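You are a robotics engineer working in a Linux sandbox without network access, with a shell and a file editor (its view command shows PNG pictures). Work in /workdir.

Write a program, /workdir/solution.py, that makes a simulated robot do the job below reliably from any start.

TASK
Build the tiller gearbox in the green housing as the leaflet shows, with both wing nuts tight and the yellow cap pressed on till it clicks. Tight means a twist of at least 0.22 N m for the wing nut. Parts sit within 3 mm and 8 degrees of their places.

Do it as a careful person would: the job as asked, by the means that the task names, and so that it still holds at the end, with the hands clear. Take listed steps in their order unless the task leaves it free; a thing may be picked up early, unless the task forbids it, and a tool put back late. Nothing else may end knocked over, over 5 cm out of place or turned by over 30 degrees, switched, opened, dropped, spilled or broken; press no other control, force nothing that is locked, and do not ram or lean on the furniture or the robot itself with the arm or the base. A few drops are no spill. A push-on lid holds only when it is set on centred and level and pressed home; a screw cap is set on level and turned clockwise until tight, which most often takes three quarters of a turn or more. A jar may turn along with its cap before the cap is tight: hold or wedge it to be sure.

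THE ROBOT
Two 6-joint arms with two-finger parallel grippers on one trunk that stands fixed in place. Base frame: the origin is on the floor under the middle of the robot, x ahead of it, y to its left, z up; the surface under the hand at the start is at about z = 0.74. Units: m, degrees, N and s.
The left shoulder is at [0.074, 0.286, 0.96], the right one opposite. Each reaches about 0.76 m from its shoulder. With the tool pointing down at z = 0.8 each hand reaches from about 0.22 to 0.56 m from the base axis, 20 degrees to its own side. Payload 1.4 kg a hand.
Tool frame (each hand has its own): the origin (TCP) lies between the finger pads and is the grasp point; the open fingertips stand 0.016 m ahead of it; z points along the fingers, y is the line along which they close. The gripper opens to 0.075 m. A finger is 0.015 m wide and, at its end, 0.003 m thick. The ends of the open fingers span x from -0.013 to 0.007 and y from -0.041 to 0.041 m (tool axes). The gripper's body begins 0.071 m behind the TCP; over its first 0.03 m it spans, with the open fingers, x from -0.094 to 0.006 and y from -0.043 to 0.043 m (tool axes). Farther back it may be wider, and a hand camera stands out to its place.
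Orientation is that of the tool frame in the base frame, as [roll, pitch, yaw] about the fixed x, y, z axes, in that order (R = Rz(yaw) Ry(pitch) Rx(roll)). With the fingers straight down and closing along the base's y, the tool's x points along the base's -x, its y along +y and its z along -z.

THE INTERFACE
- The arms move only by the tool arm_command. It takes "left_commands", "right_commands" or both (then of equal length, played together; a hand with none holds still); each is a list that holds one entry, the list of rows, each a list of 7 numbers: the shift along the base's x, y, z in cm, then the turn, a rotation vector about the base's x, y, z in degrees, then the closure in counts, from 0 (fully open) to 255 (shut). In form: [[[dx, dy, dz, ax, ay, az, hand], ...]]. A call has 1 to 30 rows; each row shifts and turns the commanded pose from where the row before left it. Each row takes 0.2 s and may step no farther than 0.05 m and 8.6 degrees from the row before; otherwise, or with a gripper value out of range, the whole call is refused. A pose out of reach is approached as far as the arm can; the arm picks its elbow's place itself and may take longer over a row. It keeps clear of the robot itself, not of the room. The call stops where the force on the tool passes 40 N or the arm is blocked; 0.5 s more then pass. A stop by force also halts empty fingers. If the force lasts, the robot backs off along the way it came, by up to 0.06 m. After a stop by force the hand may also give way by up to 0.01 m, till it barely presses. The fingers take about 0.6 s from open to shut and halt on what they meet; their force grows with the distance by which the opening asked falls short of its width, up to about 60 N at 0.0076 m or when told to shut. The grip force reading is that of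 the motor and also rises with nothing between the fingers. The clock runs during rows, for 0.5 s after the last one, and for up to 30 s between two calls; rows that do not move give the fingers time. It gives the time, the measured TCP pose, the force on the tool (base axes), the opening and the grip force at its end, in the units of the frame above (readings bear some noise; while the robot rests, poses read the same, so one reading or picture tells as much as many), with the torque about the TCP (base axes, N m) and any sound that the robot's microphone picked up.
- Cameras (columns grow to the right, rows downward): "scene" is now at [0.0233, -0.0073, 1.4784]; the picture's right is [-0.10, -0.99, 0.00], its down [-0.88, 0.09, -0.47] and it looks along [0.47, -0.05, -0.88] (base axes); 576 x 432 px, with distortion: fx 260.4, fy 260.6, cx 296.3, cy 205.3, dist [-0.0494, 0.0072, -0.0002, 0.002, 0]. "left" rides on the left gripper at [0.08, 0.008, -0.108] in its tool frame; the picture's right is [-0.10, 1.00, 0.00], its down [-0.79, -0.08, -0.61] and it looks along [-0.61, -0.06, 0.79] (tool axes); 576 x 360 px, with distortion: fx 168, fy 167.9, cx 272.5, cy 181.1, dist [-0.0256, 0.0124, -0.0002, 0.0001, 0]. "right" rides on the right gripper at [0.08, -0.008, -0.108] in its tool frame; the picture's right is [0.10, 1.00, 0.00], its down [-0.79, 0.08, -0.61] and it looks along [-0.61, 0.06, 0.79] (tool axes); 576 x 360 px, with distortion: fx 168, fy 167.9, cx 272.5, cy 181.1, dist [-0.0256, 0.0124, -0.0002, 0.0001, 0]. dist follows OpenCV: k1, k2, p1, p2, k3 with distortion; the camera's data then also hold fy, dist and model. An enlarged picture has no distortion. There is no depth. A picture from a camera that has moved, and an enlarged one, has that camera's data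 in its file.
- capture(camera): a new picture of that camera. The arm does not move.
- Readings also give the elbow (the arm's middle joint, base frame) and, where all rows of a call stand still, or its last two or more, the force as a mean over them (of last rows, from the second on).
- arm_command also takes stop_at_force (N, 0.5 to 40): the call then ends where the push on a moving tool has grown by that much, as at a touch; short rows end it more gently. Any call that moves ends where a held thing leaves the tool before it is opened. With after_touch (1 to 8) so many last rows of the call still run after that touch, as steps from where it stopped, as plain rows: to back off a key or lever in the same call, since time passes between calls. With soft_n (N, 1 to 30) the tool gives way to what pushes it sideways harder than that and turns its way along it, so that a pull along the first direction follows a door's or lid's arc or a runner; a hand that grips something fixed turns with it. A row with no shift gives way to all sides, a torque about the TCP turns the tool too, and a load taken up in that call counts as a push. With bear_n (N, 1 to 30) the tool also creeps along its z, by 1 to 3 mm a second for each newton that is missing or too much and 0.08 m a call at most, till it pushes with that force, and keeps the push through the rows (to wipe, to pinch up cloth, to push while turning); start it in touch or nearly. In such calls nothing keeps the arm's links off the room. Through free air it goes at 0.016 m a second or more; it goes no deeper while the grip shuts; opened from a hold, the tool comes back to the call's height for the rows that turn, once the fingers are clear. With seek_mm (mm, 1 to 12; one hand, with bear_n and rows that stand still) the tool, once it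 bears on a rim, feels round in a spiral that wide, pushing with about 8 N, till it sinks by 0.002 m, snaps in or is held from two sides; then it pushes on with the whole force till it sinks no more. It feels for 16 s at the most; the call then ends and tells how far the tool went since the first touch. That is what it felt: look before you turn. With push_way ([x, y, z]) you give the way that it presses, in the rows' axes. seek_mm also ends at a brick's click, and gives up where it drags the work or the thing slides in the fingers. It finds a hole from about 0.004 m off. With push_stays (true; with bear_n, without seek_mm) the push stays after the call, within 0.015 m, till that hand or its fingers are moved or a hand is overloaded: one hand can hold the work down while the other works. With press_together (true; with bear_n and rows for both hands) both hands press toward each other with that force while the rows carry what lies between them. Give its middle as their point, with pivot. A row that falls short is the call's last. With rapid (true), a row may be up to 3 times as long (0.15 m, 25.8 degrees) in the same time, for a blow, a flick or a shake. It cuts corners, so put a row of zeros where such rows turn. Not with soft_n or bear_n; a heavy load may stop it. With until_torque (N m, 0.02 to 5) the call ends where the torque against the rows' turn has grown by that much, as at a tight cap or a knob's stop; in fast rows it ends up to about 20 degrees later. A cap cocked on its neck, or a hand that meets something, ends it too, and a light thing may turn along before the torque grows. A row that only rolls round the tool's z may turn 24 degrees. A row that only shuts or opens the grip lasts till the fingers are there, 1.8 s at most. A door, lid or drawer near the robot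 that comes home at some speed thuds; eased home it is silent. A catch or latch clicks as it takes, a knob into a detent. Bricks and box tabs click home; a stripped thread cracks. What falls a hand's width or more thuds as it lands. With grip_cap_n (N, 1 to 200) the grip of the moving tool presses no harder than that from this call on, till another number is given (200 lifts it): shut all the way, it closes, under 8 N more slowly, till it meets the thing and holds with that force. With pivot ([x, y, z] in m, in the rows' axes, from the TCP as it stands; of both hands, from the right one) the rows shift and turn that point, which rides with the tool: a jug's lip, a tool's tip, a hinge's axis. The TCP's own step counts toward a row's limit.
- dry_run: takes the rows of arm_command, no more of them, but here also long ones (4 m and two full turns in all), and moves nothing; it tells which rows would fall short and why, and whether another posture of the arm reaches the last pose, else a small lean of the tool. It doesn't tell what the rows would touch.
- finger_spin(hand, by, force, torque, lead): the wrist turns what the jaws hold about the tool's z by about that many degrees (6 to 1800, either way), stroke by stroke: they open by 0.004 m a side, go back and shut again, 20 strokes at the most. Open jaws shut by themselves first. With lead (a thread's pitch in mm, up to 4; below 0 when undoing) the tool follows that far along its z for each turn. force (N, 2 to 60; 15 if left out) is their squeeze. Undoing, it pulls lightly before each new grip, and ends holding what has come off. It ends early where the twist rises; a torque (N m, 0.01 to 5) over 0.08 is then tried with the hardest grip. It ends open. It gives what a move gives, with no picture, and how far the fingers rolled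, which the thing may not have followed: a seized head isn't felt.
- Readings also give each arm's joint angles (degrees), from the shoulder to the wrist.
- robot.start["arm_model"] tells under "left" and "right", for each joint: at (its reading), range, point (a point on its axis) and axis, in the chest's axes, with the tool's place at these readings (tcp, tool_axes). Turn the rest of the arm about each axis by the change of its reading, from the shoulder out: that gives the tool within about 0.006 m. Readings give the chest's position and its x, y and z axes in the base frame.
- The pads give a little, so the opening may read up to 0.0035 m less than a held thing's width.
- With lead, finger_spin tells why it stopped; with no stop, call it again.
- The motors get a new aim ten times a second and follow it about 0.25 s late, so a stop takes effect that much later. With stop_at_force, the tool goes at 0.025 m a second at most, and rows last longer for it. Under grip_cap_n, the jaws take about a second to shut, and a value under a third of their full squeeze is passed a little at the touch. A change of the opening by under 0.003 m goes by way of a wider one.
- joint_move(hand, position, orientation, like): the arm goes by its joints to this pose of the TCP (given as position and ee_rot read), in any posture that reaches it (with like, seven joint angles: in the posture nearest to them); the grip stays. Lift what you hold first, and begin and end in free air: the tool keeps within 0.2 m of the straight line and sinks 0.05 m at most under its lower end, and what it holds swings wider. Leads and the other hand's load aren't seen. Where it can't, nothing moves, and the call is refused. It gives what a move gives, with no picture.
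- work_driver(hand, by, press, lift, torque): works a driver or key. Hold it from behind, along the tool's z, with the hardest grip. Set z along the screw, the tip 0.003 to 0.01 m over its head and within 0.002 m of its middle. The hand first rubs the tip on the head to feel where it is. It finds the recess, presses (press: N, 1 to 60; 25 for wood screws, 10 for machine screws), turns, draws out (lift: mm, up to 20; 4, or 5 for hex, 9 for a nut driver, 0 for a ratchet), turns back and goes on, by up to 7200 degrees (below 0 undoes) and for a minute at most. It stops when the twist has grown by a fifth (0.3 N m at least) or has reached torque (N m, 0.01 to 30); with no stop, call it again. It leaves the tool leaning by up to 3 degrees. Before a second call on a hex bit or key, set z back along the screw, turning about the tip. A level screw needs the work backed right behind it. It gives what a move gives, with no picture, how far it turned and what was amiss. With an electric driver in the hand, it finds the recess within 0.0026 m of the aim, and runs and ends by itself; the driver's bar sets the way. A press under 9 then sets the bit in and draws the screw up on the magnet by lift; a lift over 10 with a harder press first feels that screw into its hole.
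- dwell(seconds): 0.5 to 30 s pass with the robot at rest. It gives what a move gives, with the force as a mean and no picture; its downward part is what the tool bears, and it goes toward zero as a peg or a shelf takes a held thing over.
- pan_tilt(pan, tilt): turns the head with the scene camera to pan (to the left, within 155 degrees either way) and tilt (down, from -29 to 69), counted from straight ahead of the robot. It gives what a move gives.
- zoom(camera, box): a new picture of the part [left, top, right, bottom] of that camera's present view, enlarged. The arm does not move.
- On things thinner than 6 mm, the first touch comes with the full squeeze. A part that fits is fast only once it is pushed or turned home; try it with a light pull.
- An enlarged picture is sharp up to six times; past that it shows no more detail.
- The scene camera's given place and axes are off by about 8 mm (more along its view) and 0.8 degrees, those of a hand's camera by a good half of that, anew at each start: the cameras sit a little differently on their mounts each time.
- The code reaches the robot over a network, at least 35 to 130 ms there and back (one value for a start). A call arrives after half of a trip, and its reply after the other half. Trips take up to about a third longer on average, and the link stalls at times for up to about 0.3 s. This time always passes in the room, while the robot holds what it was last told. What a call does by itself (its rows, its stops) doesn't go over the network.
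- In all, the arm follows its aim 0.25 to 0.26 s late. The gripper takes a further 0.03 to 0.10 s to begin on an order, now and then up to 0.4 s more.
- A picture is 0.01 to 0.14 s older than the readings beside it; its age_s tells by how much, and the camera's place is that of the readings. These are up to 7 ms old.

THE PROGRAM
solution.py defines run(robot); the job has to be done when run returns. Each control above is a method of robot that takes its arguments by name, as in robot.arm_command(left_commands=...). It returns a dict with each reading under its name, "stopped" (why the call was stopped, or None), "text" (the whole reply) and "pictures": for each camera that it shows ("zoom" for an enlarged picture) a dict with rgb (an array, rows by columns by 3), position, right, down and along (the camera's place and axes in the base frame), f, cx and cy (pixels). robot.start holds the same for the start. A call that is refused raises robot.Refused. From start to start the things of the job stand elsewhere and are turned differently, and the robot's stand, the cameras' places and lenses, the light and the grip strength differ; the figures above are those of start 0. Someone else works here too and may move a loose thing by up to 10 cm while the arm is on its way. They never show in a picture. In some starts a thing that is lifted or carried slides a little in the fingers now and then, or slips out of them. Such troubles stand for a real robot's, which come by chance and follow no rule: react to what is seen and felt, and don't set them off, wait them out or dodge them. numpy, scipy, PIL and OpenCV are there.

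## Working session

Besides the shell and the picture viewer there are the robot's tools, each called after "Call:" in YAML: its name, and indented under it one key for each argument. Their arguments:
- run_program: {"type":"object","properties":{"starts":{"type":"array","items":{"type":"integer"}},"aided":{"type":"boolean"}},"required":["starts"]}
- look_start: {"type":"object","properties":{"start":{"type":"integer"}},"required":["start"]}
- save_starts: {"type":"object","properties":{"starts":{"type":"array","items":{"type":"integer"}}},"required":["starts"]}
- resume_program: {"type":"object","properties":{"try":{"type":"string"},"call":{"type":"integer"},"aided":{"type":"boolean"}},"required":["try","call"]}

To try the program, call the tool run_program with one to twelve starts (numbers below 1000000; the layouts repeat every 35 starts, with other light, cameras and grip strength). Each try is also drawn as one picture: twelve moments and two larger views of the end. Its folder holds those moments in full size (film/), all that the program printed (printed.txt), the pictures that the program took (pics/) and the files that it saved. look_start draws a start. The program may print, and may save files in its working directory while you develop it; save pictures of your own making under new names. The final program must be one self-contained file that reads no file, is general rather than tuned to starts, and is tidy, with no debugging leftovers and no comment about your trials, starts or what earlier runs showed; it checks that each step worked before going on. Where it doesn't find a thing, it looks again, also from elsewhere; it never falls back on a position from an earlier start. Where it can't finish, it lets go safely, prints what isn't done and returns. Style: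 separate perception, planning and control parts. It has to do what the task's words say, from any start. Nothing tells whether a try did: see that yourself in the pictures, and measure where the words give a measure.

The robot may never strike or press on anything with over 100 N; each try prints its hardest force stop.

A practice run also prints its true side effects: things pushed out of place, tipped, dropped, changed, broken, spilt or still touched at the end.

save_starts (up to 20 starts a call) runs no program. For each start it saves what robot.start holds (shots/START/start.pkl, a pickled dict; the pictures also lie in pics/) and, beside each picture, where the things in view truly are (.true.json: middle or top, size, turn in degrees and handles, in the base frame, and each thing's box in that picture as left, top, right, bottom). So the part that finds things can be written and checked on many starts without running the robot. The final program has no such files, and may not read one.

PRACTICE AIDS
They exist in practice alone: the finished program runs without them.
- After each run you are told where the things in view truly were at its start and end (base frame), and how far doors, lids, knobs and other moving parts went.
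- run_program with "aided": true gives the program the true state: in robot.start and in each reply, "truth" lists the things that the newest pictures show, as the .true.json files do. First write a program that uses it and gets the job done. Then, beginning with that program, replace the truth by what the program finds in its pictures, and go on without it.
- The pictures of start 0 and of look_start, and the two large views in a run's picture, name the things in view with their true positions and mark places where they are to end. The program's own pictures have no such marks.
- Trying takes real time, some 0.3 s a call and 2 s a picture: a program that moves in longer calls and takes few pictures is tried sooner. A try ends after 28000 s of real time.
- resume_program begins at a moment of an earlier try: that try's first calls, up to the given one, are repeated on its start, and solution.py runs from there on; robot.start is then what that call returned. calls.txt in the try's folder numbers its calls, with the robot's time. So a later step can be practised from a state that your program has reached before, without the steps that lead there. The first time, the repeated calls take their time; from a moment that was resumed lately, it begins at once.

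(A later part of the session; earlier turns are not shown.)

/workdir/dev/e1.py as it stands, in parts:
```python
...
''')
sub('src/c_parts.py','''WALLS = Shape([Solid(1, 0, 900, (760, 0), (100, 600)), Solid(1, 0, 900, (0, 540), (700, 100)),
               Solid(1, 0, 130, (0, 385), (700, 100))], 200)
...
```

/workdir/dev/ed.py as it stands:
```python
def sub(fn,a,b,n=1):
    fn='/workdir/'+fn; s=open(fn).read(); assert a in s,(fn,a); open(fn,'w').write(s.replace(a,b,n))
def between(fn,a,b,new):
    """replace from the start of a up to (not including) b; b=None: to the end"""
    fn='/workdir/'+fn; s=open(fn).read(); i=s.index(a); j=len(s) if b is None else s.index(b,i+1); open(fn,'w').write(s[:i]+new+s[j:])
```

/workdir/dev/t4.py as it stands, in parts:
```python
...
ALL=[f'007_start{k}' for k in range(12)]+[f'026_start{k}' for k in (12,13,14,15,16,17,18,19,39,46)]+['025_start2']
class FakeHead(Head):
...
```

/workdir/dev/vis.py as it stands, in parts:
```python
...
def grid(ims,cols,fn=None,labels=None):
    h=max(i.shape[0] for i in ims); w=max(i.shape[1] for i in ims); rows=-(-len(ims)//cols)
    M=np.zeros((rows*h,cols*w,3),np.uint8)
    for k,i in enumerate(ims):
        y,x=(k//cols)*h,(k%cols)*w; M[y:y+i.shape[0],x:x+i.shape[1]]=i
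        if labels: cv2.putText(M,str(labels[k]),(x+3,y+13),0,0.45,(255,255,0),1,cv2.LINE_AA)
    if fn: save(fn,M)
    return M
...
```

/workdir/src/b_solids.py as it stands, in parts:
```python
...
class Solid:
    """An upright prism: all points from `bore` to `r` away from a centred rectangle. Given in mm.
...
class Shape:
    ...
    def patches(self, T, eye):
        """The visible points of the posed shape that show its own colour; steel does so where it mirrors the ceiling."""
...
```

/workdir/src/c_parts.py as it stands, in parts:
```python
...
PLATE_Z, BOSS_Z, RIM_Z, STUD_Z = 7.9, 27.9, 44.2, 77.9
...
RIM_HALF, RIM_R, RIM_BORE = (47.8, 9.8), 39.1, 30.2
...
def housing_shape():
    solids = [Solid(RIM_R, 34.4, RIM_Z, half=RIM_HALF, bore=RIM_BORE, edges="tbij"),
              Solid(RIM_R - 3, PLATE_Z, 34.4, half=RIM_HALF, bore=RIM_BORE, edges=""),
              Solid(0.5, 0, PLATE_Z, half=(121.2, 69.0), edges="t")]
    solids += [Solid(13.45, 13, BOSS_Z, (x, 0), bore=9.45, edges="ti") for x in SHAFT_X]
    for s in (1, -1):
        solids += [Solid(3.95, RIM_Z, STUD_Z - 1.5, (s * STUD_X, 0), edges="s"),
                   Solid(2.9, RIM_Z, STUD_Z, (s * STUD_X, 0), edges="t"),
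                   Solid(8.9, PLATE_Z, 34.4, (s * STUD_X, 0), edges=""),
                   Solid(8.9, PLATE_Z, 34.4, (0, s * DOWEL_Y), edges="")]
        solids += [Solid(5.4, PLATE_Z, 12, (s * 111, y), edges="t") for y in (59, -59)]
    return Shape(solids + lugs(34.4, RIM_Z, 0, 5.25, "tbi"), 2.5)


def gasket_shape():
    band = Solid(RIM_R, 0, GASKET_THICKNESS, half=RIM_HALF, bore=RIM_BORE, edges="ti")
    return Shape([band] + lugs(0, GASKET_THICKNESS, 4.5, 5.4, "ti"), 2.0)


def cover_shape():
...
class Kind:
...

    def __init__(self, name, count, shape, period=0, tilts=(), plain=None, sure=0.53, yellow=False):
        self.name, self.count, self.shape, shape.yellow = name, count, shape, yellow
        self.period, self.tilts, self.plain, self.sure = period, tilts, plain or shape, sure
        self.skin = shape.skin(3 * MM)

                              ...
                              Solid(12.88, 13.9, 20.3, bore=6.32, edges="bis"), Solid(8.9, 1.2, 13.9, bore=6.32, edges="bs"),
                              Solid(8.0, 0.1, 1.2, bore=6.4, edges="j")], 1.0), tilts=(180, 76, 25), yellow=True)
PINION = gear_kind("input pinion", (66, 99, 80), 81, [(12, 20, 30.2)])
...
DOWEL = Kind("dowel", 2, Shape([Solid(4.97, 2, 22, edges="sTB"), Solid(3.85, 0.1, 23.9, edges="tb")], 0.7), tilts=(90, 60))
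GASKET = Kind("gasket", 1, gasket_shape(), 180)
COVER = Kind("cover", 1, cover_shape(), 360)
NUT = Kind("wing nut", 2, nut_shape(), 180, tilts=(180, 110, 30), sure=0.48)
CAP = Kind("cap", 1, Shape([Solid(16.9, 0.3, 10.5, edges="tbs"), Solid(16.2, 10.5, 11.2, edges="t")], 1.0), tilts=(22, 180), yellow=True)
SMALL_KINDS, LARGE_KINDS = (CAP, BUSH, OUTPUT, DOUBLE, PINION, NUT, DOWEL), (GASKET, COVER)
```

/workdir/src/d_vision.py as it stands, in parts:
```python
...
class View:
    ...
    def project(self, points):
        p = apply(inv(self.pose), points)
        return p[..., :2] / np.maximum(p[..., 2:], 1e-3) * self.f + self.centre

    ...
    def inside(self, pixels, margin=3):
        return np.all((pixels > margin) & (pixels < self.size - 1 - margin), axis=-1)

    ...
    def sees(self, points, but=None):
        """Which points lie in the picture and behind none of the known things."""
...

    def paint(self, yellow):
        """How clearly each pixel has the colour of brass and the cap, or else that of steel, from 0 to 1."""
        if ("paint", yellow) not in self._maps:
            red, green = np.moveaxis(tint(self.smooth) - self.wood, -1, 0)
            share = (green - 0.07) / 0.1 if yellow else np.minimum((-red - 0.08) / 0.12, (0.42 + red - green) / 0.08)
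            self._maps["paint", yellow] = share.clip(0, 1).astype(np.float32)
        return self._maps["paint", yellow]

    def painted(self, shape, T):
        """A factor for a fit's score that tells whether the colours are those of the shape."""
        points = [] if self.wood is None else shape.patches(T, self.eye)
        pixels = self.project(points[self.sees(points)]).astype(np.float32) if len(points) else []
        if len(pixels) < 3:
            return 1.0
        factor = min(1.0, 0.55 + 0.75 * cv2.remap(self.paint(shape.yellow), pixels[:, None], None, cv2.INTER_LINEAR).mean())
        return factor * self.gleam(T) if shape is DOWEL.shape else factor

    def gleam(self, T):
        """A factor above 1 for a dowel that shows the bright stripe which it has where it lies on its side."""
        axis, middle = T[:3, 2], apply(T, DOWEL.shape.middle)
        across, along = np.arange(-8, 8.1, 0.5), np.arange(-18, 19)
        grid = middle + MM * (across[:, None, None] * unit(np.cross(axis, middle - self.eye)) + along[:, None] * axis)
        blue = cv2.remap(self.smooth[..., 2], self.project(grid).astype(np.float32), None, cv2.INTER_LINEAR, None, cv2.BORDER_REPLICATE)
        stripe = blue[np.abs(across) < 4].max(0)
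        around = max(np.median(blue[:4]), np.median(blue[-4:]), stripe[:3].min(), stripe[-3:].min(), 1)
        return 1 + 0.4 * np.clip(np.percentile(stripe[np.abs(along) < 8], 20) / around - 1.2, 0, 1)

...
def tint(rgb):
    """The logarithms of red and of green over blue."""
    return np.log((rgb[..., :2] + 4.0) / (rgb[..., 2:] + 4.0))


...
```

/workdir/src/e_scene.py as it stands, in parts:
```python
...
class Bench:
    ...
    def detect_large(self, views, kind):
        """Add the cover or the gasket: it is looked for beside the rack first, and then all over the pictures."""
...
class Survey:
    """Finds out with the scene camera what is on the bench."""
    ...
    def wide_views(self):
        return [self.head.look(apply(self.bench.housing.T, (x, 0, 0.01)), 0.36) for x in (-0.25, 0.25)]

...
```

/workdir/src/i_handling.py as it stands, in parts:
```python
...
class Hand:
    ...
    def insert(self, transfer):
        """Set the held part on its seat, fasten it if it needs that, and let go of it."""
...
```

```bash
cd /workdir; cat src/b_solids.py | sed -n 1,211p; grep -n "yellow" src/*.py dev/*.py | grep -v "^src/c_parts\|^src/d_vision" | head
```

```text
# ======================================================================================
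# Shapes of the things
# ======================================================================================

class Solid:
    """An upright prism: all points from `bore` to `r` away from a centred rectangle. Given in mm.

    `edges` names the edges that show in pictures: t and b the outer rims at top and bottom, i and j the
    inner ones, s the outline of the side; T and B are rims that show only as part of the outline.
    """

    def __init__(self, r, z0, z1, at=(0, 0), half=(0, 0), bore=0.0, edges="tbis"):
        self.r, self.z0, self.z1, self.bore = r * MM, z0 * MM, z1 * MM, bore * MM
        self.at, self.half = np.array(at) * MM, np.array(half) * MM
        self.edges = edges if bore else edges.replace("i", "")

    def radial(self, xy):
        x, y = np.abs(xy[..., 0] - self.at[0]) - self.half[0], np.abs(xy[..., 1] - self.at[1]) - self.half[1]
        return np.hypot(np.maximum(x, 0), np.maximum(y, 0)) + np.minimum(np.maximum(x, y), 0)

    def distance(self, points):
        """Distance of points from the solid; not above zero inside."""
        radial = self.radial(points[..., :2])
        across = np.maximum(radial - self.r, self.bore - radial) if self.bore else radial - self.r
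        along = np.maximum(points[..., 2] - self.z1, self.z0 - points[..., 2])
        return np.where((across > 0) & (along > 0), np.hypot(across, along), np.maximum(across, along))

    def hides(self, points, eye, skin=0.15 * MM):
        """Whether the solid lies between the eye and each point."""
        ray = eye - points
        rise = np.where(np.abs(ray[:, 2]) < 1e-9, 1e-9, ray[:, 2])
        a, b = (self.z0 + skin - points[:, 2]) / rise, (self.z1 - skin - points[:, 2]) / rise
        first, last = np.maximum(np.minimum(a, b), 0), np.minimum(np.maximum(a, b), 1)
        flat = ray[:, :2]
        nearest = ((self.at - points[:, :2]) * flat).sum(1) / np.maximum((flat * flat).sum(1), 1e-12)
        steps = np.linspace(0, 1, 8 if self.half.any() else 2)
        t = np.c_[first[:, None] + (last - first)[:, None] * steps, np.clip(nearest, first, last)]
        radial = self.radial(points[:, None, :2] + t[..., None] * flat[:, None])
        through = radial.min(1) < self.r - skin
        if self.bore:
            through &= radial.max(1) > self.bore + skin
        return (first < last) & through

    def rim(self, radius, z, step):
        """Points and tangents all round at one radius and height."""
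        hx, hy = self.half
        n_arc = 0 if radius < 0.6 * MM else max(3, int(radius * np.pi / 2 / step))
        n_x, n_y = int(2 * hx / step), int(2 * hy / step)
        points, tangents = [], []
        for k, (sx, sy) in enumerate(((1, 1), (-1, 1), (-1, -1), (1, -1))):
            a = (k + (np.arange(n_arc) + 0.5) / max(n_arc, 1)) * np.pi / 2
            points.append(np.c_[sx * hx + radius * np.cos(a), sy * hy + radius * np.sin(a)])
            tangents.append(np.c_[-np.sin(a), np.cos(a)])
            n = n_x if k % 2 == 0 else n_y
            s = (np.arange(n) + 0.5) / max(n, 1) * 2 - 1
            if k % 2 == 0:
                points.append(np.c_[s * hx, np.full(n, sy * (hy + radius))])
            else:
                points.append(np.c_[np.full(n, sx * (hx + radius)), s * hy])
            tangents.append(np.tile([-sy, 0] if k % 2 == 0 else [0, sx], (n, 1)))
        points, tangents = np.vstack(points) + self.at, np.vstack(tangents)
        return np.c_[points, np.full(len(points), z)], np.c_[tangents, np.zeros(len(points))]

    def outline(self, eye, step):
        """Points on the two lines where the side of a round solid turns away from the eye."""
        to_eye = eye[:2] - self.at
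        distance = np.linalg.norm(to_eye)
        if distance < 1.2 * self.r or self.half.any():
            return np.zeros((0, 3))
        a = np.arctan2(to_eye[1], to_eye[0]) + np.array([1, -1]) * np.arccos(self.r / distance)
        n = max(1, int((self.z1 - self.z0) / step))
        z = self.z0 + (np.arange(n) + 0.5) / n * (self.z1 - self.z0)
        xy = self.at + self.r * np.c_[np.cos(a), np.sin(a)]
        return np.c_[np.repeat(xy, n, 0), np.tile(z, 2)]


def plate_edges(outline, frame, thickness, across=()):
    """Edges of a flat plate in mm, each as start, end and the normals of the two faces that meet there.

    The outline runs anticlockwise in the frame's xy plane; `across` lists corners whose cross edge shows.
    """
    corners = np.c_[outline, np.zeros(len(outline))]
    sides = np.diff(corners, axis=0)
    normals = np.cross(sides, UP) / np.linalg.norm(sides, axis=1, keepdims=True)
    edges = []
    for a, b, normal in zip(corners, corners[1:], normals):
        edges += [(a, b, normal, -UP), (a + UP * thickness, b + UP * thickness, normal, UP)]
    edges += [(corners[k], corners[k] + UP * thickness, normals[k - 1], normals[k]) for k in across]
    return [(apply(frame, a), apply(frame, b), frame[:3, :3] @ m, frame[:3, :3] @ n) for a, b, m, n in edges]


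class Shape:
    """A rigid thing made of solids, with the edges that a camera sees of it."""

    def __init__(self, solids, step=1.5, lines=()):
        self.solids, self.step, self.yellow = solids, step * MM, False
        rows = [np.zeros((0, 13))]
        for s in solids:
            for key in s.edges.replace("s", ""):
                at_top = key in "tTi"
                p, t = s.rim(s.bore if key in "ij" else s.r, s.z1 if at_top else s.z0, self.step)
                face = np.tile(UP if at_top else -UP, (len(p), 1))
                free = np.ones(len(p), bool)
                for other in solids:
                    if other is not s:
                        free &= other.distance(p - face * 0.3 * MM) > -0.1 * MM
                side = np.cross(t, UP) * (-1 if key in "ij" else 1)
                rows.append(np.c_[p, t, side, face, np.full(len(p), key.isupper())][free])
        for a, b, first, second in lines:
            n = max(1, int(np.linalg.norm(b - a) / step))
            p = (a + (np.arange(n)[:, None] + 0.5) / n * (b - a)) * MM
            rows.append(np.c_[p, np.tile(np.r_[unit(b - a), first, second, 0], (n, 1))])
        rows = np.vstack(rows)
        self.points, self.tangents, self.faces = rows[:, :3], rows[:, 3:6], rows[:, 6:12].reshape(-1, 2, 3)
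        self.outline_only = rows[:, 12] > 0
        self.bottom, self.top = min(s.z0 for s in solids), max(s.z1 for s in solids)
        self.middle = np.array([0, 0, (self.bottom + self.top) / 2])
        self.extent = np.max([np.abs(s.at) + s.half + s.r for s in solids], axis=0)
        self.radius = max(np.linalg.norm(np.abs(s.at) + s.half) + s.r for s in solids)
        self.reach = np.hypot(self.radius, (self.top - self.bottom) / 2)
        self.balls = np.array([(*s.at, (s.z0 + s.z1) / 2, np.hypot(np.linalg.norm(s.half) + s.r, (s.z1 - s.z0) / 2))
                               for s in solids])

    def distance(self, points, enough=1.0):
        """Distance of points from the shape, up to `enough`."""
        least, (x, y, z) = np.full(points.shape[:-1], enough), np.ascontiguousarray(np.moveaxis(points, -1, 0))
        for s in self.solids:
            (x0, y0), (x1, y1) = s.at - s.half - s.r - enough, s.at + s.half + s.r + enough
            near = (z < s.z1 + enough) & (z > s.z0 - enough) & (x > x0) & (x < x1) & (y > y0) & (y < y1)
            least[near] = np.minimum(least[near], s.distance(points[near]))
        return least

    def hides(self, points, eye, skin=0.15 * MM):
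        hidden = np.zeros(len(points), bool)
        if len(points):
            middle = points.mean(0)
            spread, sight = np.linalg.norm(points - middle, axis=1).max(), eye - middle
            offsets = self.balls[:, :3] - middle
            aside = np.linalg.norm(offsets - np.clip(offsets @ sight / (sight @ sight), 0, 1)[:, None] * sight, axis=1)
            for k in np.flatnonzero(aside < spread + self.balls[:, 3]):
                hidden[~hidden] = self.solids[k].hides(points[~hidden], eye, skin)
        return hidden

    def edges(self, eye):
        """Points and tangents of the edges seen from an eye, all in the shape's own frame."""
        facing = (np.einsum("nij,nj->ni", self.faces, eye - self.points) > 0).sum(1)
        shown = np.where(self.outline_only, facing == 1, facing > 0)
        if self.outline_only.any():
            rims = np.flatnonzero(shown & self.outline_only)
            shown[rims] = self.distance(self.points[rims] - 2.5 * MM * unit(eye - self.middle), MM) > -0.1 * MM
        sides = np.vstack([np.zeros((0, 3))] + [s.outline(eye, self.step) for s in self.solids if "s" in s.edges])
        points = np.vstack([self.points[shown], sides])
        tangents = np.vstack([self.tangents[shown], np.tile(UP, (len(sides), 1))])
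        seen = ~self.hides(points, eye)
        return points[seen], tangents[seen]

    def skin(self, step=4 * MM):
        """Points spread over the outer surface."""
        return np.vstack([s.rim(s.r, z, step)[0] for s in self.solids
                          for z in np.linspace(s.z0, s.z1, 2 + int((s.z1 - s.z0) / step))])

    def surface(self):
        """Points in the midst of the faces and the sides, and their normals."""
        step, rows = 2.5 * self.step, []
        for s in self.solids:
            for z in midpoints(s.z0, s.z1, 1.5 * step):
                p, t = s.rim(s.r, z, step)
                rows.append(np.c_[p, np.cross(t, UP)])
            for radius in midpoints(s.bore, s.r, step):
                for z, normal in ((s.z0, -UP), (s.z1, UP)):
                    p = s.rim(radius, z, 1.5 * step)[0]
                    rows.append(np.c_[p, np.tile(normal, (len(p), 1))])
        points, normals = np.hsplit(np.vstack(rows), 2)
        free = self.distance(points + 0.3 * MM * normals) > 0
        return points[free], normals[free]

    def patches(self, T, eye):
        """The visible points of the posed shape that show its own colour; steel does so where it mirrors the ceiling."""
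        points, normals = self.surface
        eye, up = apply(inv(T), eye), T[2, :3]
        sight = unit(eye - self.middle)
        facing = normals @ sight
        points = points[(facing > 0.3) & (self.yellow | (2 * facing * (normals @ up) - sight @ up > 0.75))]
        return apply(T, points[~self.hides(points, eye)])


def midpoints(first, last, step):
    return np.linspace(first, last, 2 * max(1, round((last - first) / step)) + 1)[1::2]


class Group:
    """Posed shapes that stay together. Only those in `drawn` give edges; all of them hide what is behind them."""

    def __init__(self, drawn, others=()):
        self.drawn, self.members = drawn, [*drawn, *others]
        self.middle, self.reach = drawn[0][0].middle, drawn[0][0].reach

    def edges(self, eye):
        found = []
        for shape, T in self.drawn:
            points, tangents = shape.edges(apply(inv(T), eye))
            points, tangents = apply(T, points), tangents @ T[:3, :3].T
            for other, place in self.members:
                if place is not T:
                    seen = ~other.hides(apply(inv(place), points), apply(inv(place), eye))
                    points, tangents = points[seen], tangents[seen]
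            found.append((points, tangents))
        return tuple(map(np.vstack, zip(*found)))
src/b_solids.py:98:        self.solids, self.step, self.yellow = solids, step * MM, False
src/b_solids.py:186:        points = points[(facing > 0.3) & (self.yellow | (2 * facing * (normals @ up) - sight @ up > 0.75))]
src/e_scene.py:211:        if view.paint(kind.shape.yellow)[max(v - n, 0):v + n, max(u - n, 0):u + n].mean() < 0.008:
dev/e1.py:3:between('src/e_scene.py','    flat, room = points.reshape','def yellowness','''    least, reach = np.minimum(points[..., 2] - floor - room, enough), enough + np.max(room)
dev/survey_data.py:15:NAMES={'flanged bush':'bush','dowel pin':'dowel','red housing gasket':'gasket','gear cover':'cover','yellow blanking cap':'cap'}
dev/t3.py:16:        off=np.median([v.on_level((np.array(t['box'][:2])+t['box'][2:])+0.5-1,t['centre'][2])-t['centre'] for t in truth if 'box' in t and t['name'] in ('flanged bush','wing nut','dowel pin','yellow blanking cap')],axis=0)
dev/t4.py:5:NAMES={'flanged bush':'bush','dowel pin':'dowel','red housing gasket':'gasket','gear cover':'cover','yellow blanking cap':'cap'}
dev/truthbench.py:3:NAMES={'flanged bush':'bush','dowel pin':'dowel','red housing gasket':'gasket','gear cover':'cover','yellow blanking cap':'cap'}
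```

```bash
cd /workdir; cat dev/t4.py; cat dev/vis.py; cat dev/harness.py; cat dev/stub_dev.py
```

```text
"""t4.py KEY... : survey on recorded pictures. KEY = run prefix such as 026_start12 ; 'a','b' = halves of all"""
from vis import *
import time,pickle,os,glob
use(globals()); LOG=lambda *a:None
NAMES={'flanged bush':'bush','dowel pin':'dowel','red housing gasket':'gasket','gear cover':'cover','yellow blanking cap':'cap'}
ALL=[f'007_start{k}' for k in range(12)]+[f'026_start{k}' for k in (12,13,14,15,16,17,18,19,39,46)]+['025_start2']
class FakeHead(Head):
    def __init__(s,run):
        L=load(run); Z=[e for e in L if e[1]=='zoom' and e[2]['camera']=='scene']; Z=Z[-16:] if '007' in run else Z[:22]
        s.pics=[pic(run,e) for e in Z]; s.pose=stated_pose(s.pics[-1]); s.truth={}
        for e in (L if '025' not in run else load('/workdir/runs/007_start2')):
            for t in e[3].get('truth',[]): s.truth[t['name'],tuple(np.round(t['centre'],2))]=t
        s.truth=list(s.truth.values())
        wood=wood_tint(pic(run,next(e for e in L[::-1] if e[1]=='capture' and e[2]['camera']=='scene')) if any(e[1]=='capture' for e in L) else s.pics[0])
        for q in s.pics: q['wood']=wood
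    def look(s,point,half_width):
        p=apply(inv(s.pose),point); f=288*p[2]/half_width
        cost=[np.linalg.norm((p[:2]/p[2]*q['f']+[q['cx'],q['cy']])/[576,432]-0.5)+abs(np.log(q['f']/f))*0.7 for q in s.pics]
        return View(s.pics[int(np.argmin(cost))],s.pose)
def survey(key):
    head=FakeHead('/workdir/runs/'+key); return Survey(head),head
def report(b,truth):
    big=[(p.middle-t['centre']) for p in b.parts for t in truth if NAMES.get(t['name'],t['name'])==p.kind.name and p.kind in (COVER,PINION,OUTPUT,DOUBLE,GASKET)]
    offset=np.median(big,axis=0)*[1,1,0]
    out=[]; left=list(b.parts); bad=[]
    for t in truth:
        n=NAMES.get(t['name'],t['name'])
        if 'leaf' in n or 'tin' in n or 'carton' in n: continue
        at=np.array(t['centre'])+offset
        c=[p for p in left if p.kind.name==n and np.linalg.norm(p.middle-at)<0.015]
        if not c: out.append(f'MISSED {n} {t["centre"]} {t.get("tilt")}'); bad.append(at); continue
        p=c[0]; left.remove(p); dz=(p.middle-at)[2]; tt=t.get("tilt") or 0
        o=(f'(tilt {p.tilt:.0f}/{tt})' if abs(p.tilt-tt)>8 or tt>8 else '')+(f'(yaw)' if n=='cover' and abs(wrap(heading(p.T[:3,0])-t['yaw']))>5 else '')+(f'(dz {dz*1e3:.0f})' if abs(dz)>0.004 else '')
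        if o or p.score<p.kind.sure: out.append(f'{n[:3]}{p.score*100:.0f}'+o); bad+=[at] if abs(p.tilt-tt)>8 else []
    return ' '.join(out+[f'FALSE {p.kind.name} {p.middle.round(3)} {p.score:.2f} tilt {p.tilt:.0f}' for p in left]),bad+[p.middle for p in left]
if __name__=='__main__':
  keys=ALL[::2] if sys.argv[1]=='a' else ALL[1::2] if sys.argv[1]=='b' else sys.argv[1:]
  for key in keys:
    t0=time.time(); s,head=survey(key); t1=time.time(); doubtful,spots=s.look_round(); b=s.bench
    text,bad=report(b,head.truth)
    print(key,f'{t1-t0:.0f}s {time.time()-t1:.0f}s spots {len(spots)}',text,'| doubtful',[f'{p.kind.name[:3]}{p.score*100:.0f} {p.middle[:2].round(2)} t{p.tilt:.0f}' for p in doubtful if b.missing(p.kind)][:6],flush=True)
    for k,p in enumerate(bad):
        v=b.furnish(head.look(p,0.16)); im=overlay(v,[(t.shape,t.T) for t in b.parts],2); c=(v.project(p)*2).astype(int)
        for _,u in seeds(v,b.things): cv2.circle(im,tuple((u*2).astype(int).tolist()),5,(255,0,0),1)
        im=cv2.copyMakeBorder(im,140,140,140,140,cv2.BORDER_CONSTANT)[max(c[1],0):c[1]+280,max(c[0],0):c[0]+280]
        if im.size: cv2.putText(im:=im.copy(),key,(3,14),0,0.5,(255,255,0),1); save(f'/workdir/view/d{key}_{k}.png',im)
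import sys,glob,numpy as np,cv2,json
sys.path.insert(0,'/workdir/dev'); sys.path.insert(0,'/workdir/tools')
from devlog import load,pic
np.set_printoptions(precision=3,suppress=True,linewidth=200)
def source(pattern='/workdir/src/*.py'):
    return ''.join(open(f).read() for f in sorted(glob.glob(pattern)))
def use(g,pattern='/workdir/src/*.py'):
    for f in sorted(glob.glob(pattern)): exec(compile(open(f).read(),f,'exec'),g)
def rectify(p,z,x0,x1,y0,y1,res):
    """top view: rows = -x, cols = -y"""
    X,Y=np.meshgrid(np.arange(x1,x0,-res),np.arange(y1,y0,-res),indexing='ij')
    d=np.dstack([X,Y,np.full_like(X,z)])-p['position']
    w=d@p['along']; u=d@p['right']/w*p['f']+p['cx']; v=d@p['down']/w*p['f']+p['cy']
    return cv2.remap(p['rgb'],u.astype('f'),v.astype('f'),cv2.INTER_CUBIC)
def save(fn,rgb): cv2.imwrite(fn,np.ascontiguousarray(rgb[:,:,::-1]))
def grid(ims,cols,fn=None,labels=None):
    h=max(i.shape[0] for i in ims); w=max(i.shape[1] for i in ims); rows=-(-len(ims)//cols)
    M=np.zeros((rows*h,cols*w,3),np.uint8)
    for k,i in enumerate(ims):
        y,x=(k//cols)*h,(k%cols)*w; M[y:y+i.shape[0],x:x+i.shape[1]]=i
        if labels: cv2.putText(M,str(labels[k]),(x+3,y+13),0,0.45,(255,255,0),1,cv2.LINE_AA)
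    if fn: save(fn,M)
    return M
def overlay(view,items,scale=1,crop=None):
    im=cv2.resize(view.rgb,None,fx=scale,fy=scale,interpolation=cv2.INTER_CUBIC) if scale!=1 else view.rgb.copy()
    cols=[(255,0,255),(0,255,255),(255,0,0),(0,255,0),(0,0,255),(255,255,0)]
    allp=[]
    for k,(shape,T) in enumerate(items):
        _,px,_=view.edges_of(shape,T,T); allp.append(px)
        for u,v in px: cv2.circle(im,(int(((u+.5)*scale-.5)*16),int(((v+.5)*scale-.5)*16)),10,cols[k%6],-1,cv2.LINE_AA,4)
    if crop is not None and len(allp[0]):
        c=((allp[0].min(0)+allp[0].max(0))/2*scale).astype(int); w,h=crop
        x=int(np.clip(c[0]-w//2,0,max(im.shape[1]-w,0))); y=int(np.clip(c[1]-h//2,0,max(im.shape[0]-h,0))); im=im[y:y+h,x:x+w]
    return im
"""Development harness: module from src, logging, overlays, checkpoints."""
import sys,types,pickle,os,time,io,traceback,numpy as np,cv2
sys.path.insert(0,'/workdir/dev')
import vis
from devlog import Logged
gen=types.ModuleType('gen'); sys.modules['gen']=gen; g=gen.__dict__
vis.use(g)
np.set_printoptions(precision=3,suppress=True,linewidth=200)
R=[None]; T0=time.time(); out=[None]
def LOG(*a):
    if out[0] is None: print(*a); return
    print(f'{R[0].n:4d} {time.time()-T0:4.0f}s',*a,file=out[0],flush=True)
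g['LOG']=LOG
pending={}
_refine=g['refine']
def refine(views,shape,T,*a,**k):
    f=_refine(views,shape,T,*a,**k)
    v=views[0]
    if out[0] is not None and v.size[0]>=570 and len(views)==1:
        key=(id(v),id(shape))
        if key not in pending or pending[key][2].score<=f.score: pending[key]=(v,shape,f,v.pose.copy(),list(v.blockers),k.get('but'))
    return f
g['refine']=refine
def flush():
    byview={}
    for v,shape,f,P,B,but in pending.values(): byview.setdefault(id(v),[]).append((v,shape,f,P,B))
    for items in byview.values():
        v=items[0][0]
        if not hasattr(v,'tag') or v.tag[1]=='scene': continue
        keep=v.pose,v.blockers; v.pose,v.blockers=items[0][3],items[0][4]
        items=sorted(items,key=lambda i:-i[2].score)[:2]
        im=vis.overlay(v,[(s,f.T) for _,s,f,_,_ in items]); v.pose,v.blockers=keep
        cv2.putText(im,f'{v.tag[0]} '+' '.join(f'{f.score:.2f}' for _,_,f,_,_ in items),(3,14),0,0.5,(255,255,0),1,cv2.LINE_AA)
        vis.save(f'dbg/{v.tag[0]:04d}.jpg',im)
    pending.clear()
_look=g['Arm'].look
def look(self,*a,**k):
    flush(); v=_look(self,*a,**k); v.tag=(R[0].n,self.side); return v
g['Arm'].look=look
_hlook=g['Head'].look
def hlook(self,*a,**k):
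    flush(); v=_hlook(self,*a,**k); v.tag=(R[0].n,'head'); return v
g['Head'].look=hlook
_fp=g['View'].for_parts
def fp(self,*a,**k):
    v=_fp(self,*a,**k)
    if hasattr(self,'tag') and self.tag[1]!='head': v.tag=self.tag
    return v
g['View'].for_parts=fp
_follow=g['follow_part']
def follow(view,kind,*a,**k):
    f=_follow(view,kind,*a,**k)
    if out[0] is not None: pending[id(view),id(kind.shape)]=(view,kind.shape,f,view.pose.copy(),list(view.blockers),None)
    return f
g['follow_part']=follow
def named():
    d={}
    for n,o in g.items():
        if isinstance(o,(g['Shape'],g['Kind'])): d[n]=o
        if isinstance(o,g['Kind']): d[n+'.shape']=o.shape
    for k,s in enumerate(g['SEATS']): d[f'seat{k}']=s
    for kind,hs in g['HOLDS'].items():
        for k,h in enumerate(hs): d[f'hold{kind.name}{k}']=h
    return d
def checkpoint(state,label=''):
    ids={id(o):n for n,o in named().items()}; ids[id(R[0])]='robot'
    class P(pickle.Pickler):
        def persistent_id(s,o): return ids.get(id(o))
    with open(f'ck_{R[0].n}.pkl','wb') as f: P(f).dump(state)
    LOG('CHECKPOINT',R[0].n,label)
def restore(fn):
    d=named(); d['robot']=R[0]
    class U(pickle.Unpickler):
        def persistent_load(s,i): return d[i]
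    with open(fn,'rb') as f: return U(f).load()
def begin(robot,first=0):
    open('src.txt','w').write(vis.source()); R[0]=Logged(robot); R[0].n=first; out[0]=open('out.txt','w'); os.makedirs('dbg',exist_ok=True); return R[0]
def guarded(fn):
    try: fn()
    except Exception:
        LOG(traceback.format_exc()); print(traceback.format_exc()[-600:])
    flush()
import sys,time,json
sys.path.insert(0,'/workdir/dev')
import harness as h
g=h.g
OPT=json.load(open('/workdir/dev/opt.json'))
class Abort(Exception): pass
def run(robot):
    robot=h.begin(robot); t0=time.time(); n=[0]
    g['SEATS'][:]=[s for k,s in enumerate(g['SEATS']) if k not in OPT.get('skip',[])]
    def LOG(*a):
        h.LOG(*a)
        if a and a[0]=='TROUBLE':
            n[0]+=1
            if n[0]>=OPT.get('troubles',3): raise Abort('too many troubles')
        if time.time()-t0>OPT.get('minutes',35)*60: raise Abort('too long')
    g['LOG']=LOG
    exec(OPT.get('code',''),g)
    h.guarded(lambda: g['run'](robot))
```

```bash
cd /workdir; cat > dev/t14.py <<'EOF'
from t4 import *
for key in ALL:
    head=FakeHead('/workdir/runs/'+key)
    out=[]
    s=Survey(head); b=s.bench; wide=s.wide_views()
    for kind in LARGE_KINDS:
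        b.detect_large(wide,kind)
    for p in b.parts+[b.housing]:
        v=wide[0]; p.shape.yellow=True
        pts=p.shape.patches(p.T,v.eye); px=v.project(pts); px=px[v.inside(px)].astype(int)
        t=(tint(v.smooth)-v.picture['wood'])[px[:,1],px[:,0]]
        out.append(f"{p.kind.name if p.kind else 'hous'} {p.score:.2f} n{len(px)} r-g {np.percentile(t[:,0]-t[:,1],[10,50,90]).round(2)} r {np.median(t[:,0]):.2f}")
    print(key,*out,flush=True)
EOF
timeout 550 python3 dev/t14.py
```

```text
007_start0 gasket 0.77 n211 r-g [0.32 0.42 0.48] r 0.25 cover 0.75 n488 r-g [-0.68 -0.63 -0.33] r -0.56 hous 1.00 n276 r-g [-0.5  -0.22 -0.14] r -0.48
007_start1 gasket 0.72 n217 r-g [0.25 0.35 0.4 ] r 0.19 cover 0.72 n528 r-g [-0.63 -0.59 -0.3 ] r -0.54 hous 1.00 n500 r-g [-0.44 -0.21 -0.13] r -0.48
007_start2 gasket 0.76 n213 r-g [0.33 0.43 0.49] r 0.25 cover 0.73 n532 r-g [-0.68 -0.65 -0.32] r -0.56 hous 1.00 n352 r-g [-0.46 -0.22 -0.13] r -0.48
007_start3 gasket 0.79 n214 r-g [0.32 0.42 0.49] r 0.24 cover 0.77 n531 r-g [-0.66 -0.62 -0.33] r -0.57 hous 1.00 n459 r-g [-0.48 -0.22 -0.14] r -0.49
007_start4 gasket 0.73 n192 r-g [0.34 0.43 0.49] r 0.26 cover 0.72 n486 r-g [-0.67 -0.61 -0.31] r -0.57 hous 1.00 n274 r-g [-0.45 -0.23 -0.13] r -0.48
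007_start5 gasket 0.78 n195 r-g [0.34 0.43 0.49] r 0.25 cover 0.75 n527 r-g [-0.68 -0.63 -0.32] r -0.58 hous 1.00 n378 r-g [-0.44 -0.23 -0.13] r -0.50
007_start6 gasket 0.75 n212 r-g [0.32 0.43 0.49] r 0.26 cover 0.76 n539 r-g [-0.69 -0.65 -0.33] r -0.57 hous 1.00 n252 r-g [-0.49 -0.23 -0.15] r -0.49
007_start7 gasket 0.71 n193 r-g [0.37 0.45 0.51] r 0.28 cover 0.72 n489 r-g [-0.69 -0.62 -0.3 ] r -0.57 hous 1.00 n341 r-g [-0.46 -0.23 -0.14] r -0.48
007_start8 gasket 0.74 n216 r-g [0.33 0.43 0.49] r 0.25 cover 0.70 n528 r-g [-0.68 -0.63 -0.31] r -0.57 hous 1.00 n451 r-g [-0.45 -0.22 -0.16] r -0.48
007_start9 gasket 0.78 n212 r-g [0.35 0.44 0.5 ] r 0.26 cover 0.74 n526 r-g [-0.69 -0.64 -0.33] r -0.56 hous 1.00 n352 r-g [-0.46 -0.23 -0.15] r -0.49
007_start10 gasket 0.76 n216 r-g [0.31 0.4  0.47] r 0.24 cover 0.72 n527 r-g [-0.66 -0.62 -0.3 ] r -0.56 hous 1.00 n301 r-g [-0.52 -0.22 -0.12] r -0.47
007_start11 gasket 0.74 n215 r-g [0.28 0.38 0.46] r 0.23 cover 0.74 n530 r-g [-0.66 -0.62 -0.3 ] r -0.56 hous 1.00 n453 r-g [-0.49 -0.22 -0.15] r -0.49
026_start12 gasket 0.77 n192 r-g [0.35 0.45 0.51] r 0.28 cover 0.76 n534 r-g [-0.66 -0.6  -0.31] r -0.53 hous 1.00 n413 r-g [-0.45 -0.21 -0.11] r -0.47
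026_start13 gasket 0.74 n218 r-g [0.32 0.42 0.48] r 0.25 cover 0.68 n527 r-g [-0.67 -0.62 -0.29] r -0.54 hous 1.00 n460 r-g [-0.49 -0.21 -0.12] r -0.46
026_start14 gasket 0.77 n215 r-g [0.36 0.44 0.5 ] r 0.27 cover 0.76 n538 r-g [-0.69 -0.62 -0.31] r -0.55 hous 1.00 n416 r-g [-0.5  -0.22 -0.11] r -0.47
026_start15 gasket 0.77 n217 r-g [0.34 0.43 0.49] r 0.26 cover 0.69 n530 r-g [-0.67 -0.63 -0.3 ] r -0.56 hous 1.00 n420 r-g [-0.46 -0.22 -0.12] r -0.48
026_start16 gasket 0.73 n212 r-g [0.33 0.43 0.49] r 0.26 cover 0.71 n530 r-g [-0.66 -0.61 -0.29] r -0.55 hous 1.00 n415 r-g [-0.47 -0.23 -0.12] r -0.48
026_start17 gasket 0.73 n210 r-g [0.35 0.44 0.49] r 0.27 cover 0.73 n526 r-g [-0.65 -0.6  -0.29] r -0.52 hous 1.00 n417 r-g [-0.42 -0.21 -0.1 ] r -0.45
026_start18 gasket 0.74 n210 r-g [0.34 0.44 0.5 ] r 0.26 cover 0.74 n527 r-g [-0.66 -0.62 -0.29] r -0.56 hous 1.00 n409 r-g [-0.46 -0.22 -0.14] r -0.47
026_start19 gasket 0.73 n197 r-g [0.32 0.43 0.5 ] r 0.25 cover 0.68 n526 r-g [-0.68 -0.63 -0.3 ] r -0.57 hous 1.00 n431 r-g [-0.43 -0.23 -0.14] r -0.48
026_start39 gasket 0.73 n192 r-g [0.36 0.44 0.49] r 0.25 cover 0.77 n486 r-g [-0.66 -0.62 -0.31] r -0.58 hous 1.00 n416 r-g [-0.46 -0.22 -0.14] r -0.49
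026_start46 gasket 0.77 n214 r-g [0.34 0.43 0.49] r 0.26 cover 0.74 n530 r-g [-0.67 -0.63 -0.3 ] r -0.56 hous 1.00 n444 r-g [-0.5  -0.22 -0.14] r -0.47
025_start2 gasket 0.76 n213 r-g [0.34 0.42 0.48] r 0.25 cover 0.72 n532 r-g [-0.69 -0.65 -0.31] r -0.55 hous 1.00 n442 r-g [-0.49 -0.22 -0.14] r -0.48
```

```bash
cd /workdir; python3 - <<'EOF'
import sys; sys.path.insert(0,'dev')
from ed import *
sub('src/b_solids.py','self.solids, self.step, self.yellow = solids, step * MM, False','self.solids, self.step, self.colour = solids, step * MM, "steel"')
sub('src/b_solids.py','(self.yellow | (2 * facing','((self.colour != "steel") | (2 * facing')
sub('src/e_scene.py','view.paint(kind.shape.yellow)','view.paint(kind.shape.colour)')
between('src/d_vision.py','    def paint(self, yellow):','    def gleam','''    def paint(self, colour):
        """How clearly each pixel has a colour, from 0 to 1."""
        if colour not in self._maps:
            red, green = np.moveaxis(tint(self.smooth) - self.wood, -1, 0)
            shares = {"yellow": (green - 0.07) / 0.1, "red": (red - green - 0.12) / 0.15, "green": (green - red - 0.28) / 0.15,
                      "steel": np.minimum((-red - 0.08) / 0.12, (0.42 + red - green) / 0.08)}
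            self._maps[colour] = shares[colour].clip(0, 1).astype(np.float32)
        return self._maps[colour]

    def painted(self, shape, T):
        """A factor for a fit's score that tells whether the colours are those of the shape."""
        points = [] if self.wood is None else shape.patches(T, self.eye)
        pixels = self.project(points[self.sees(points)]).astype(np.float32) if len(points) else []
        if len(pixels) < 3:
            return 1.0
        share = cv2.remap(self.paint(shape.colour), pixels[:, None], None, cv2.INTER_LINEAR).mean()
        factor = min(1.0, 0.15 + 1.4 * share if shape.colour == "red" else 0.55 + 0.75 * share)
        return factor * self.gleam(T) if shape is DOWEL.shape else factor

''')
sub('src/d_vision.py','self.paint(shape.yellow)','self.paint(shape.colour)')
sub('src/c_parts.py','sure=0.53, yellow=False):\n        self.name, self.count, self.shape, shape.yellow = name, count, shape, yellow','sure=0.53, colour="steel"):\n        self.name, self.count, self.shape, shape.colour = name, count, shape, colour')
sub('src/c_parts.py','tilts=(180, 76, 25), yellow=True)','tilts=(180, 76, 25), colour="yellow")')
sub('src/c_parts.py','tilts=(22, 180), yellow=True)','tilts=(22, 180, 90), colour="yellow")')
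sub('src/c_parts.py','gasket_shape(), 180)','gasket_shape(), 180, colour="red")')
sub('src/c_parts.py','cover_shape(), 360)','cover_shape(), 360, colour="green")')
sub('src/c_parts.py','''              Solid(0.5, 0, PLATE_Z, half=(121.2, 69.0), edges="t")]''','''              Solid(RIM_BORE, PLATE_Z, 13, half=RIM_HALF, edges=""), Solid(0.5, 0, PLATE_Z, half=(121.2, 69.0), edges="t")]''')
EOF
grep -h "check\|PLAN" runs/024_start3/out.txt runs/027_start11/out.txt runs/03[012]*/out.txt | cut -c1-110 | awk '/PLAN/{n=$4" "$5} /check/{print n, $1,$4,$5,$6,$7,$8,$9,$10,$11,$12}' | head -60; grep -h "   nut" runs/027_start11/out.txt | cut -c1-80 | awk 'NR%3==0'
```

```text
input bush 56 0.62 292 [-0.1 0.5 0.7 -0.6 0. -0. ]
middle bush 84 0.72 293 [ 0.3 0.2 -0.3 -0.8 0.3 0.
output bush 108 0.79 285 [-0.4 0. 0.2 -0.4 -0. -0. ]
input pinion 129 0.73 229 [ 0.5 -0.6 0.6 0.1 0. 29.6]
double gear 152 0.58 304 [-0.7 -0.4 0.5 -0.2 0.2 11.7] 
output gear 178 0.63 399 [ 0.5 0.1 -1.6 0.3 0.4 11.2]
far dowel 199 0.58 98 [ 0.5 -0.4 -0.2 0.4 -0.4 -0.
near dowel 220 0.72 104 [ 0.5 -0.4 1.4 -0.2 0.5 -0.
gasket left 256 0.70 263 [ 0.3 -0.7 -0.3 -0.2 0.2 -0.3]
cover left 286 0.68 638 [ 0.5 -0.8 -0.7 -0.2 0.2 -0.1]
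left wing 373 0.52 264 [ 0.3 -0.2 0.2 0.6 -1.9 -0.8]
right wing 457 0.67 265 [-0.3 -0.9 0.2 -0.6 -0.1 -0.3] 
cap right 489 0.71 244 [ 0.7 -0.5 0.2 0.3 0.1 -0.
input bush 56 0.66 286 [-0.1 -0.2 0.8 0.8 -0.4 -0. ]
middle bush 82 0.71 263 [ 0.2 0. -1.8 -0.4 -0. 0.
output bush 113 0.66 271 [-0.4 -0.3 -0. -0.7 -0.5 0. ]
input pinion 141 0.54 226 [-0. -0.3 -0.6 0.3 0. 0.4] 
double gear 183 0.75 313 [ 1.9 -0.4 1.6 0. 0. 0.
output gear 209 0.60 442 [-0. -0.9 -0.2 -0.3 0.3 -0.1] 
far dowel 234 0.60 87 [-0. 0.2 -0.1 0.9 0.8 -0. ]
near dowel 255 0.74 99 [ 0.1 -0.1 -0.6 -0.1 -0.9 -0.
gasket left 357 0.69 291 [-0.3 -0.1 -0.5 0.3 0.4 0.1] 
cover left 384 0.63 610 [ 0.3 -0.4 -0.6 -0.1 0.3 -0.
left wing 446 0.34 256 [-0.1 -1.5 -1.2 -1.4 -1. -1.2] 
left wing 448 0.45 236 [-1. 0.1 1.4 0.7 0.1 7.6] 
right wing 561 0.44 270 [ 0.1 -0.7 0.5 -0.4 0.8 0.6]
cap right 587 0.57 259 [ 0.3 -0.4 1.3 -1.3 -0.3 -0.
far dowel 69 0.58 96 [ 0.6 0.6 0.9 -0.2 -1.5 0.1]
far dowel 86 0.43 106 [ 0.1 0.2 -0.8 1.1 -0.4 -0.
near dowel 122 0.32 81 [-0.2 -0.1 1. 0.1 -0.3 -0. ]
near dowel 125 0.68 112 [ 0.7 0.1 1.3 -0.7 -1.5 -0.
gasket left 161 0.70 302 [ 0.7 -0.4 0. 0.1 0.4 0.2]
far dowel 93 0.61 108 [-0.1 0.6 2.1 0.9 1.4 7.9] 
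far dowel 97 0.72 118 [ 0.5 -0.6 1.7 -1.8 -2.6 -7.9]
near dowel 127 0.65 104 [ 0.9 0.1 0.7 -1.1 -2. -8.
gasket left 156 0.71 331 [0.1 0.6 0.3 0.2 0.1 0.1] 
far dowel 64 0.63 102 [-0.3 -0.2 0.3 -1.1 -0.2 -0. ]
near dowel 118 0.46 62 [0.1 0. 0.1 0.2 1. 8. ]
gasket right 143 0.79 294 [-0.3 -0.1 0.1 -0.1 -0.1 0.1] 
far dowel 60 0.58 101 [-0.6 0.2 -0.8 0.8 0.6 -8. ]
near dowel 99 0.66 82 [ 0.4 0.5 0.7 -0.6 -0.3 0.
gasket left 129 0.65 297 [ 0.3 0.6 0.2 0.4 -0.3 0.
gasket left 62 0.75 332 [-0.2 -0.4 -0. 0.1 -0. -0.3] 
cover left 92 0.67 655 [-0.6 0.2 -0.5 -0.1 0.4 -0.1] 
left wing 155 0.27 260 [-0. 1.1 0.9 0.3 -0.1 2.4] 
left wing 158 0.30 236 [-0.5 -0.8 -2.6 -0.6 -0.1 4.2] 
left wing 162 0.19 236 [ 0.6 0.4 -0.9 -0.2 0.1 2.5]
left wing 299 0.42 274 [-0.7 1. 1.4 -1.1 0.7 -1.3] 
 411 1328s    nut 0.51 [-0.7  0.3  6.3] lag 0
 420 1363s    nut 0.51 [-0.5  0.1  4.5] lag 1
 429 1399s    nut 0.51 [-0.6 -0.9  1.7] lag 0
 438 1444s    nut 0.51 [ 0.7  1.3 -0.3] lag 0
 467 1566s    nut 0.43 [1.2 0.5 7.9] lag 0
 476 1588s    nut 0.35 [-0.2 -1.4  5.8] lag -2
 485 1612s    nut 0.42 [-0.7 -1.4  5. ] lag -1
 494 1652s    nut 0.36 [-1.5 -1.7  5. ] lag -1
 503 1678s    nut 0.38 [ 0.8 -1.5  3.9] lag 3
 512 1702s    nut 0.39 [ 1.  -1.8  2.3] lag 3
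 520 1723s    nut 0.44 [ 1.5 -2.1  2.6] lag 0
 529 1751s    nut 0.36 [-1.2 -1.8  1.8] lag -3
 536 1770s    nut 0.44 [-0.5 -1.5  1.4] lag -2
 545 1804s    nut 0.36 [-2.6 -1.5  1.3] lag -1
 554 1843s    nut 0.41 [-2.6 -1.7  0.4] lag -2
```

```bash
cd /workdir; rm -f view/*; python3 - <<'EOF'
import sys; sys.path.insert(0,'dev')
from vis import *
fs=['027_start11/%s/0476','027_start11/%s/0529','027_start11/%s/0420','032_start7/%s/0155']
ims=[]
for f in fs:
    a=glob.glob('runs/'+f%'my'+'*')[0]; b=glob.glob('runs/'+f%'dbg'+'*')
    ims+=[cv2.imread(a)[:,:,::-1][:,70:506], cv2.imread(b[0])[:,:,::-1][:,70:506] if b else np.zeros((10,10,3),np.uint8)]
grid(ims[::2]+ims[1::2],4,'view/a.png')
EOF
grep "   nut" runs/032_start7/out.txt runs/024_start3/out.txt| awk '{print $4}' | tr '\n' ' '
```

```text
nut nut nut nut nut nut nut nut nut nut nut nut nut nut nut nut nut nut nut nut nut nut nut nut nut nut nut nut nut nut nut nut nut nut nut nut nut nut nut nut nut nut nut nut nut nut nut nut nut nut nut nut nut nut nut nut 
```

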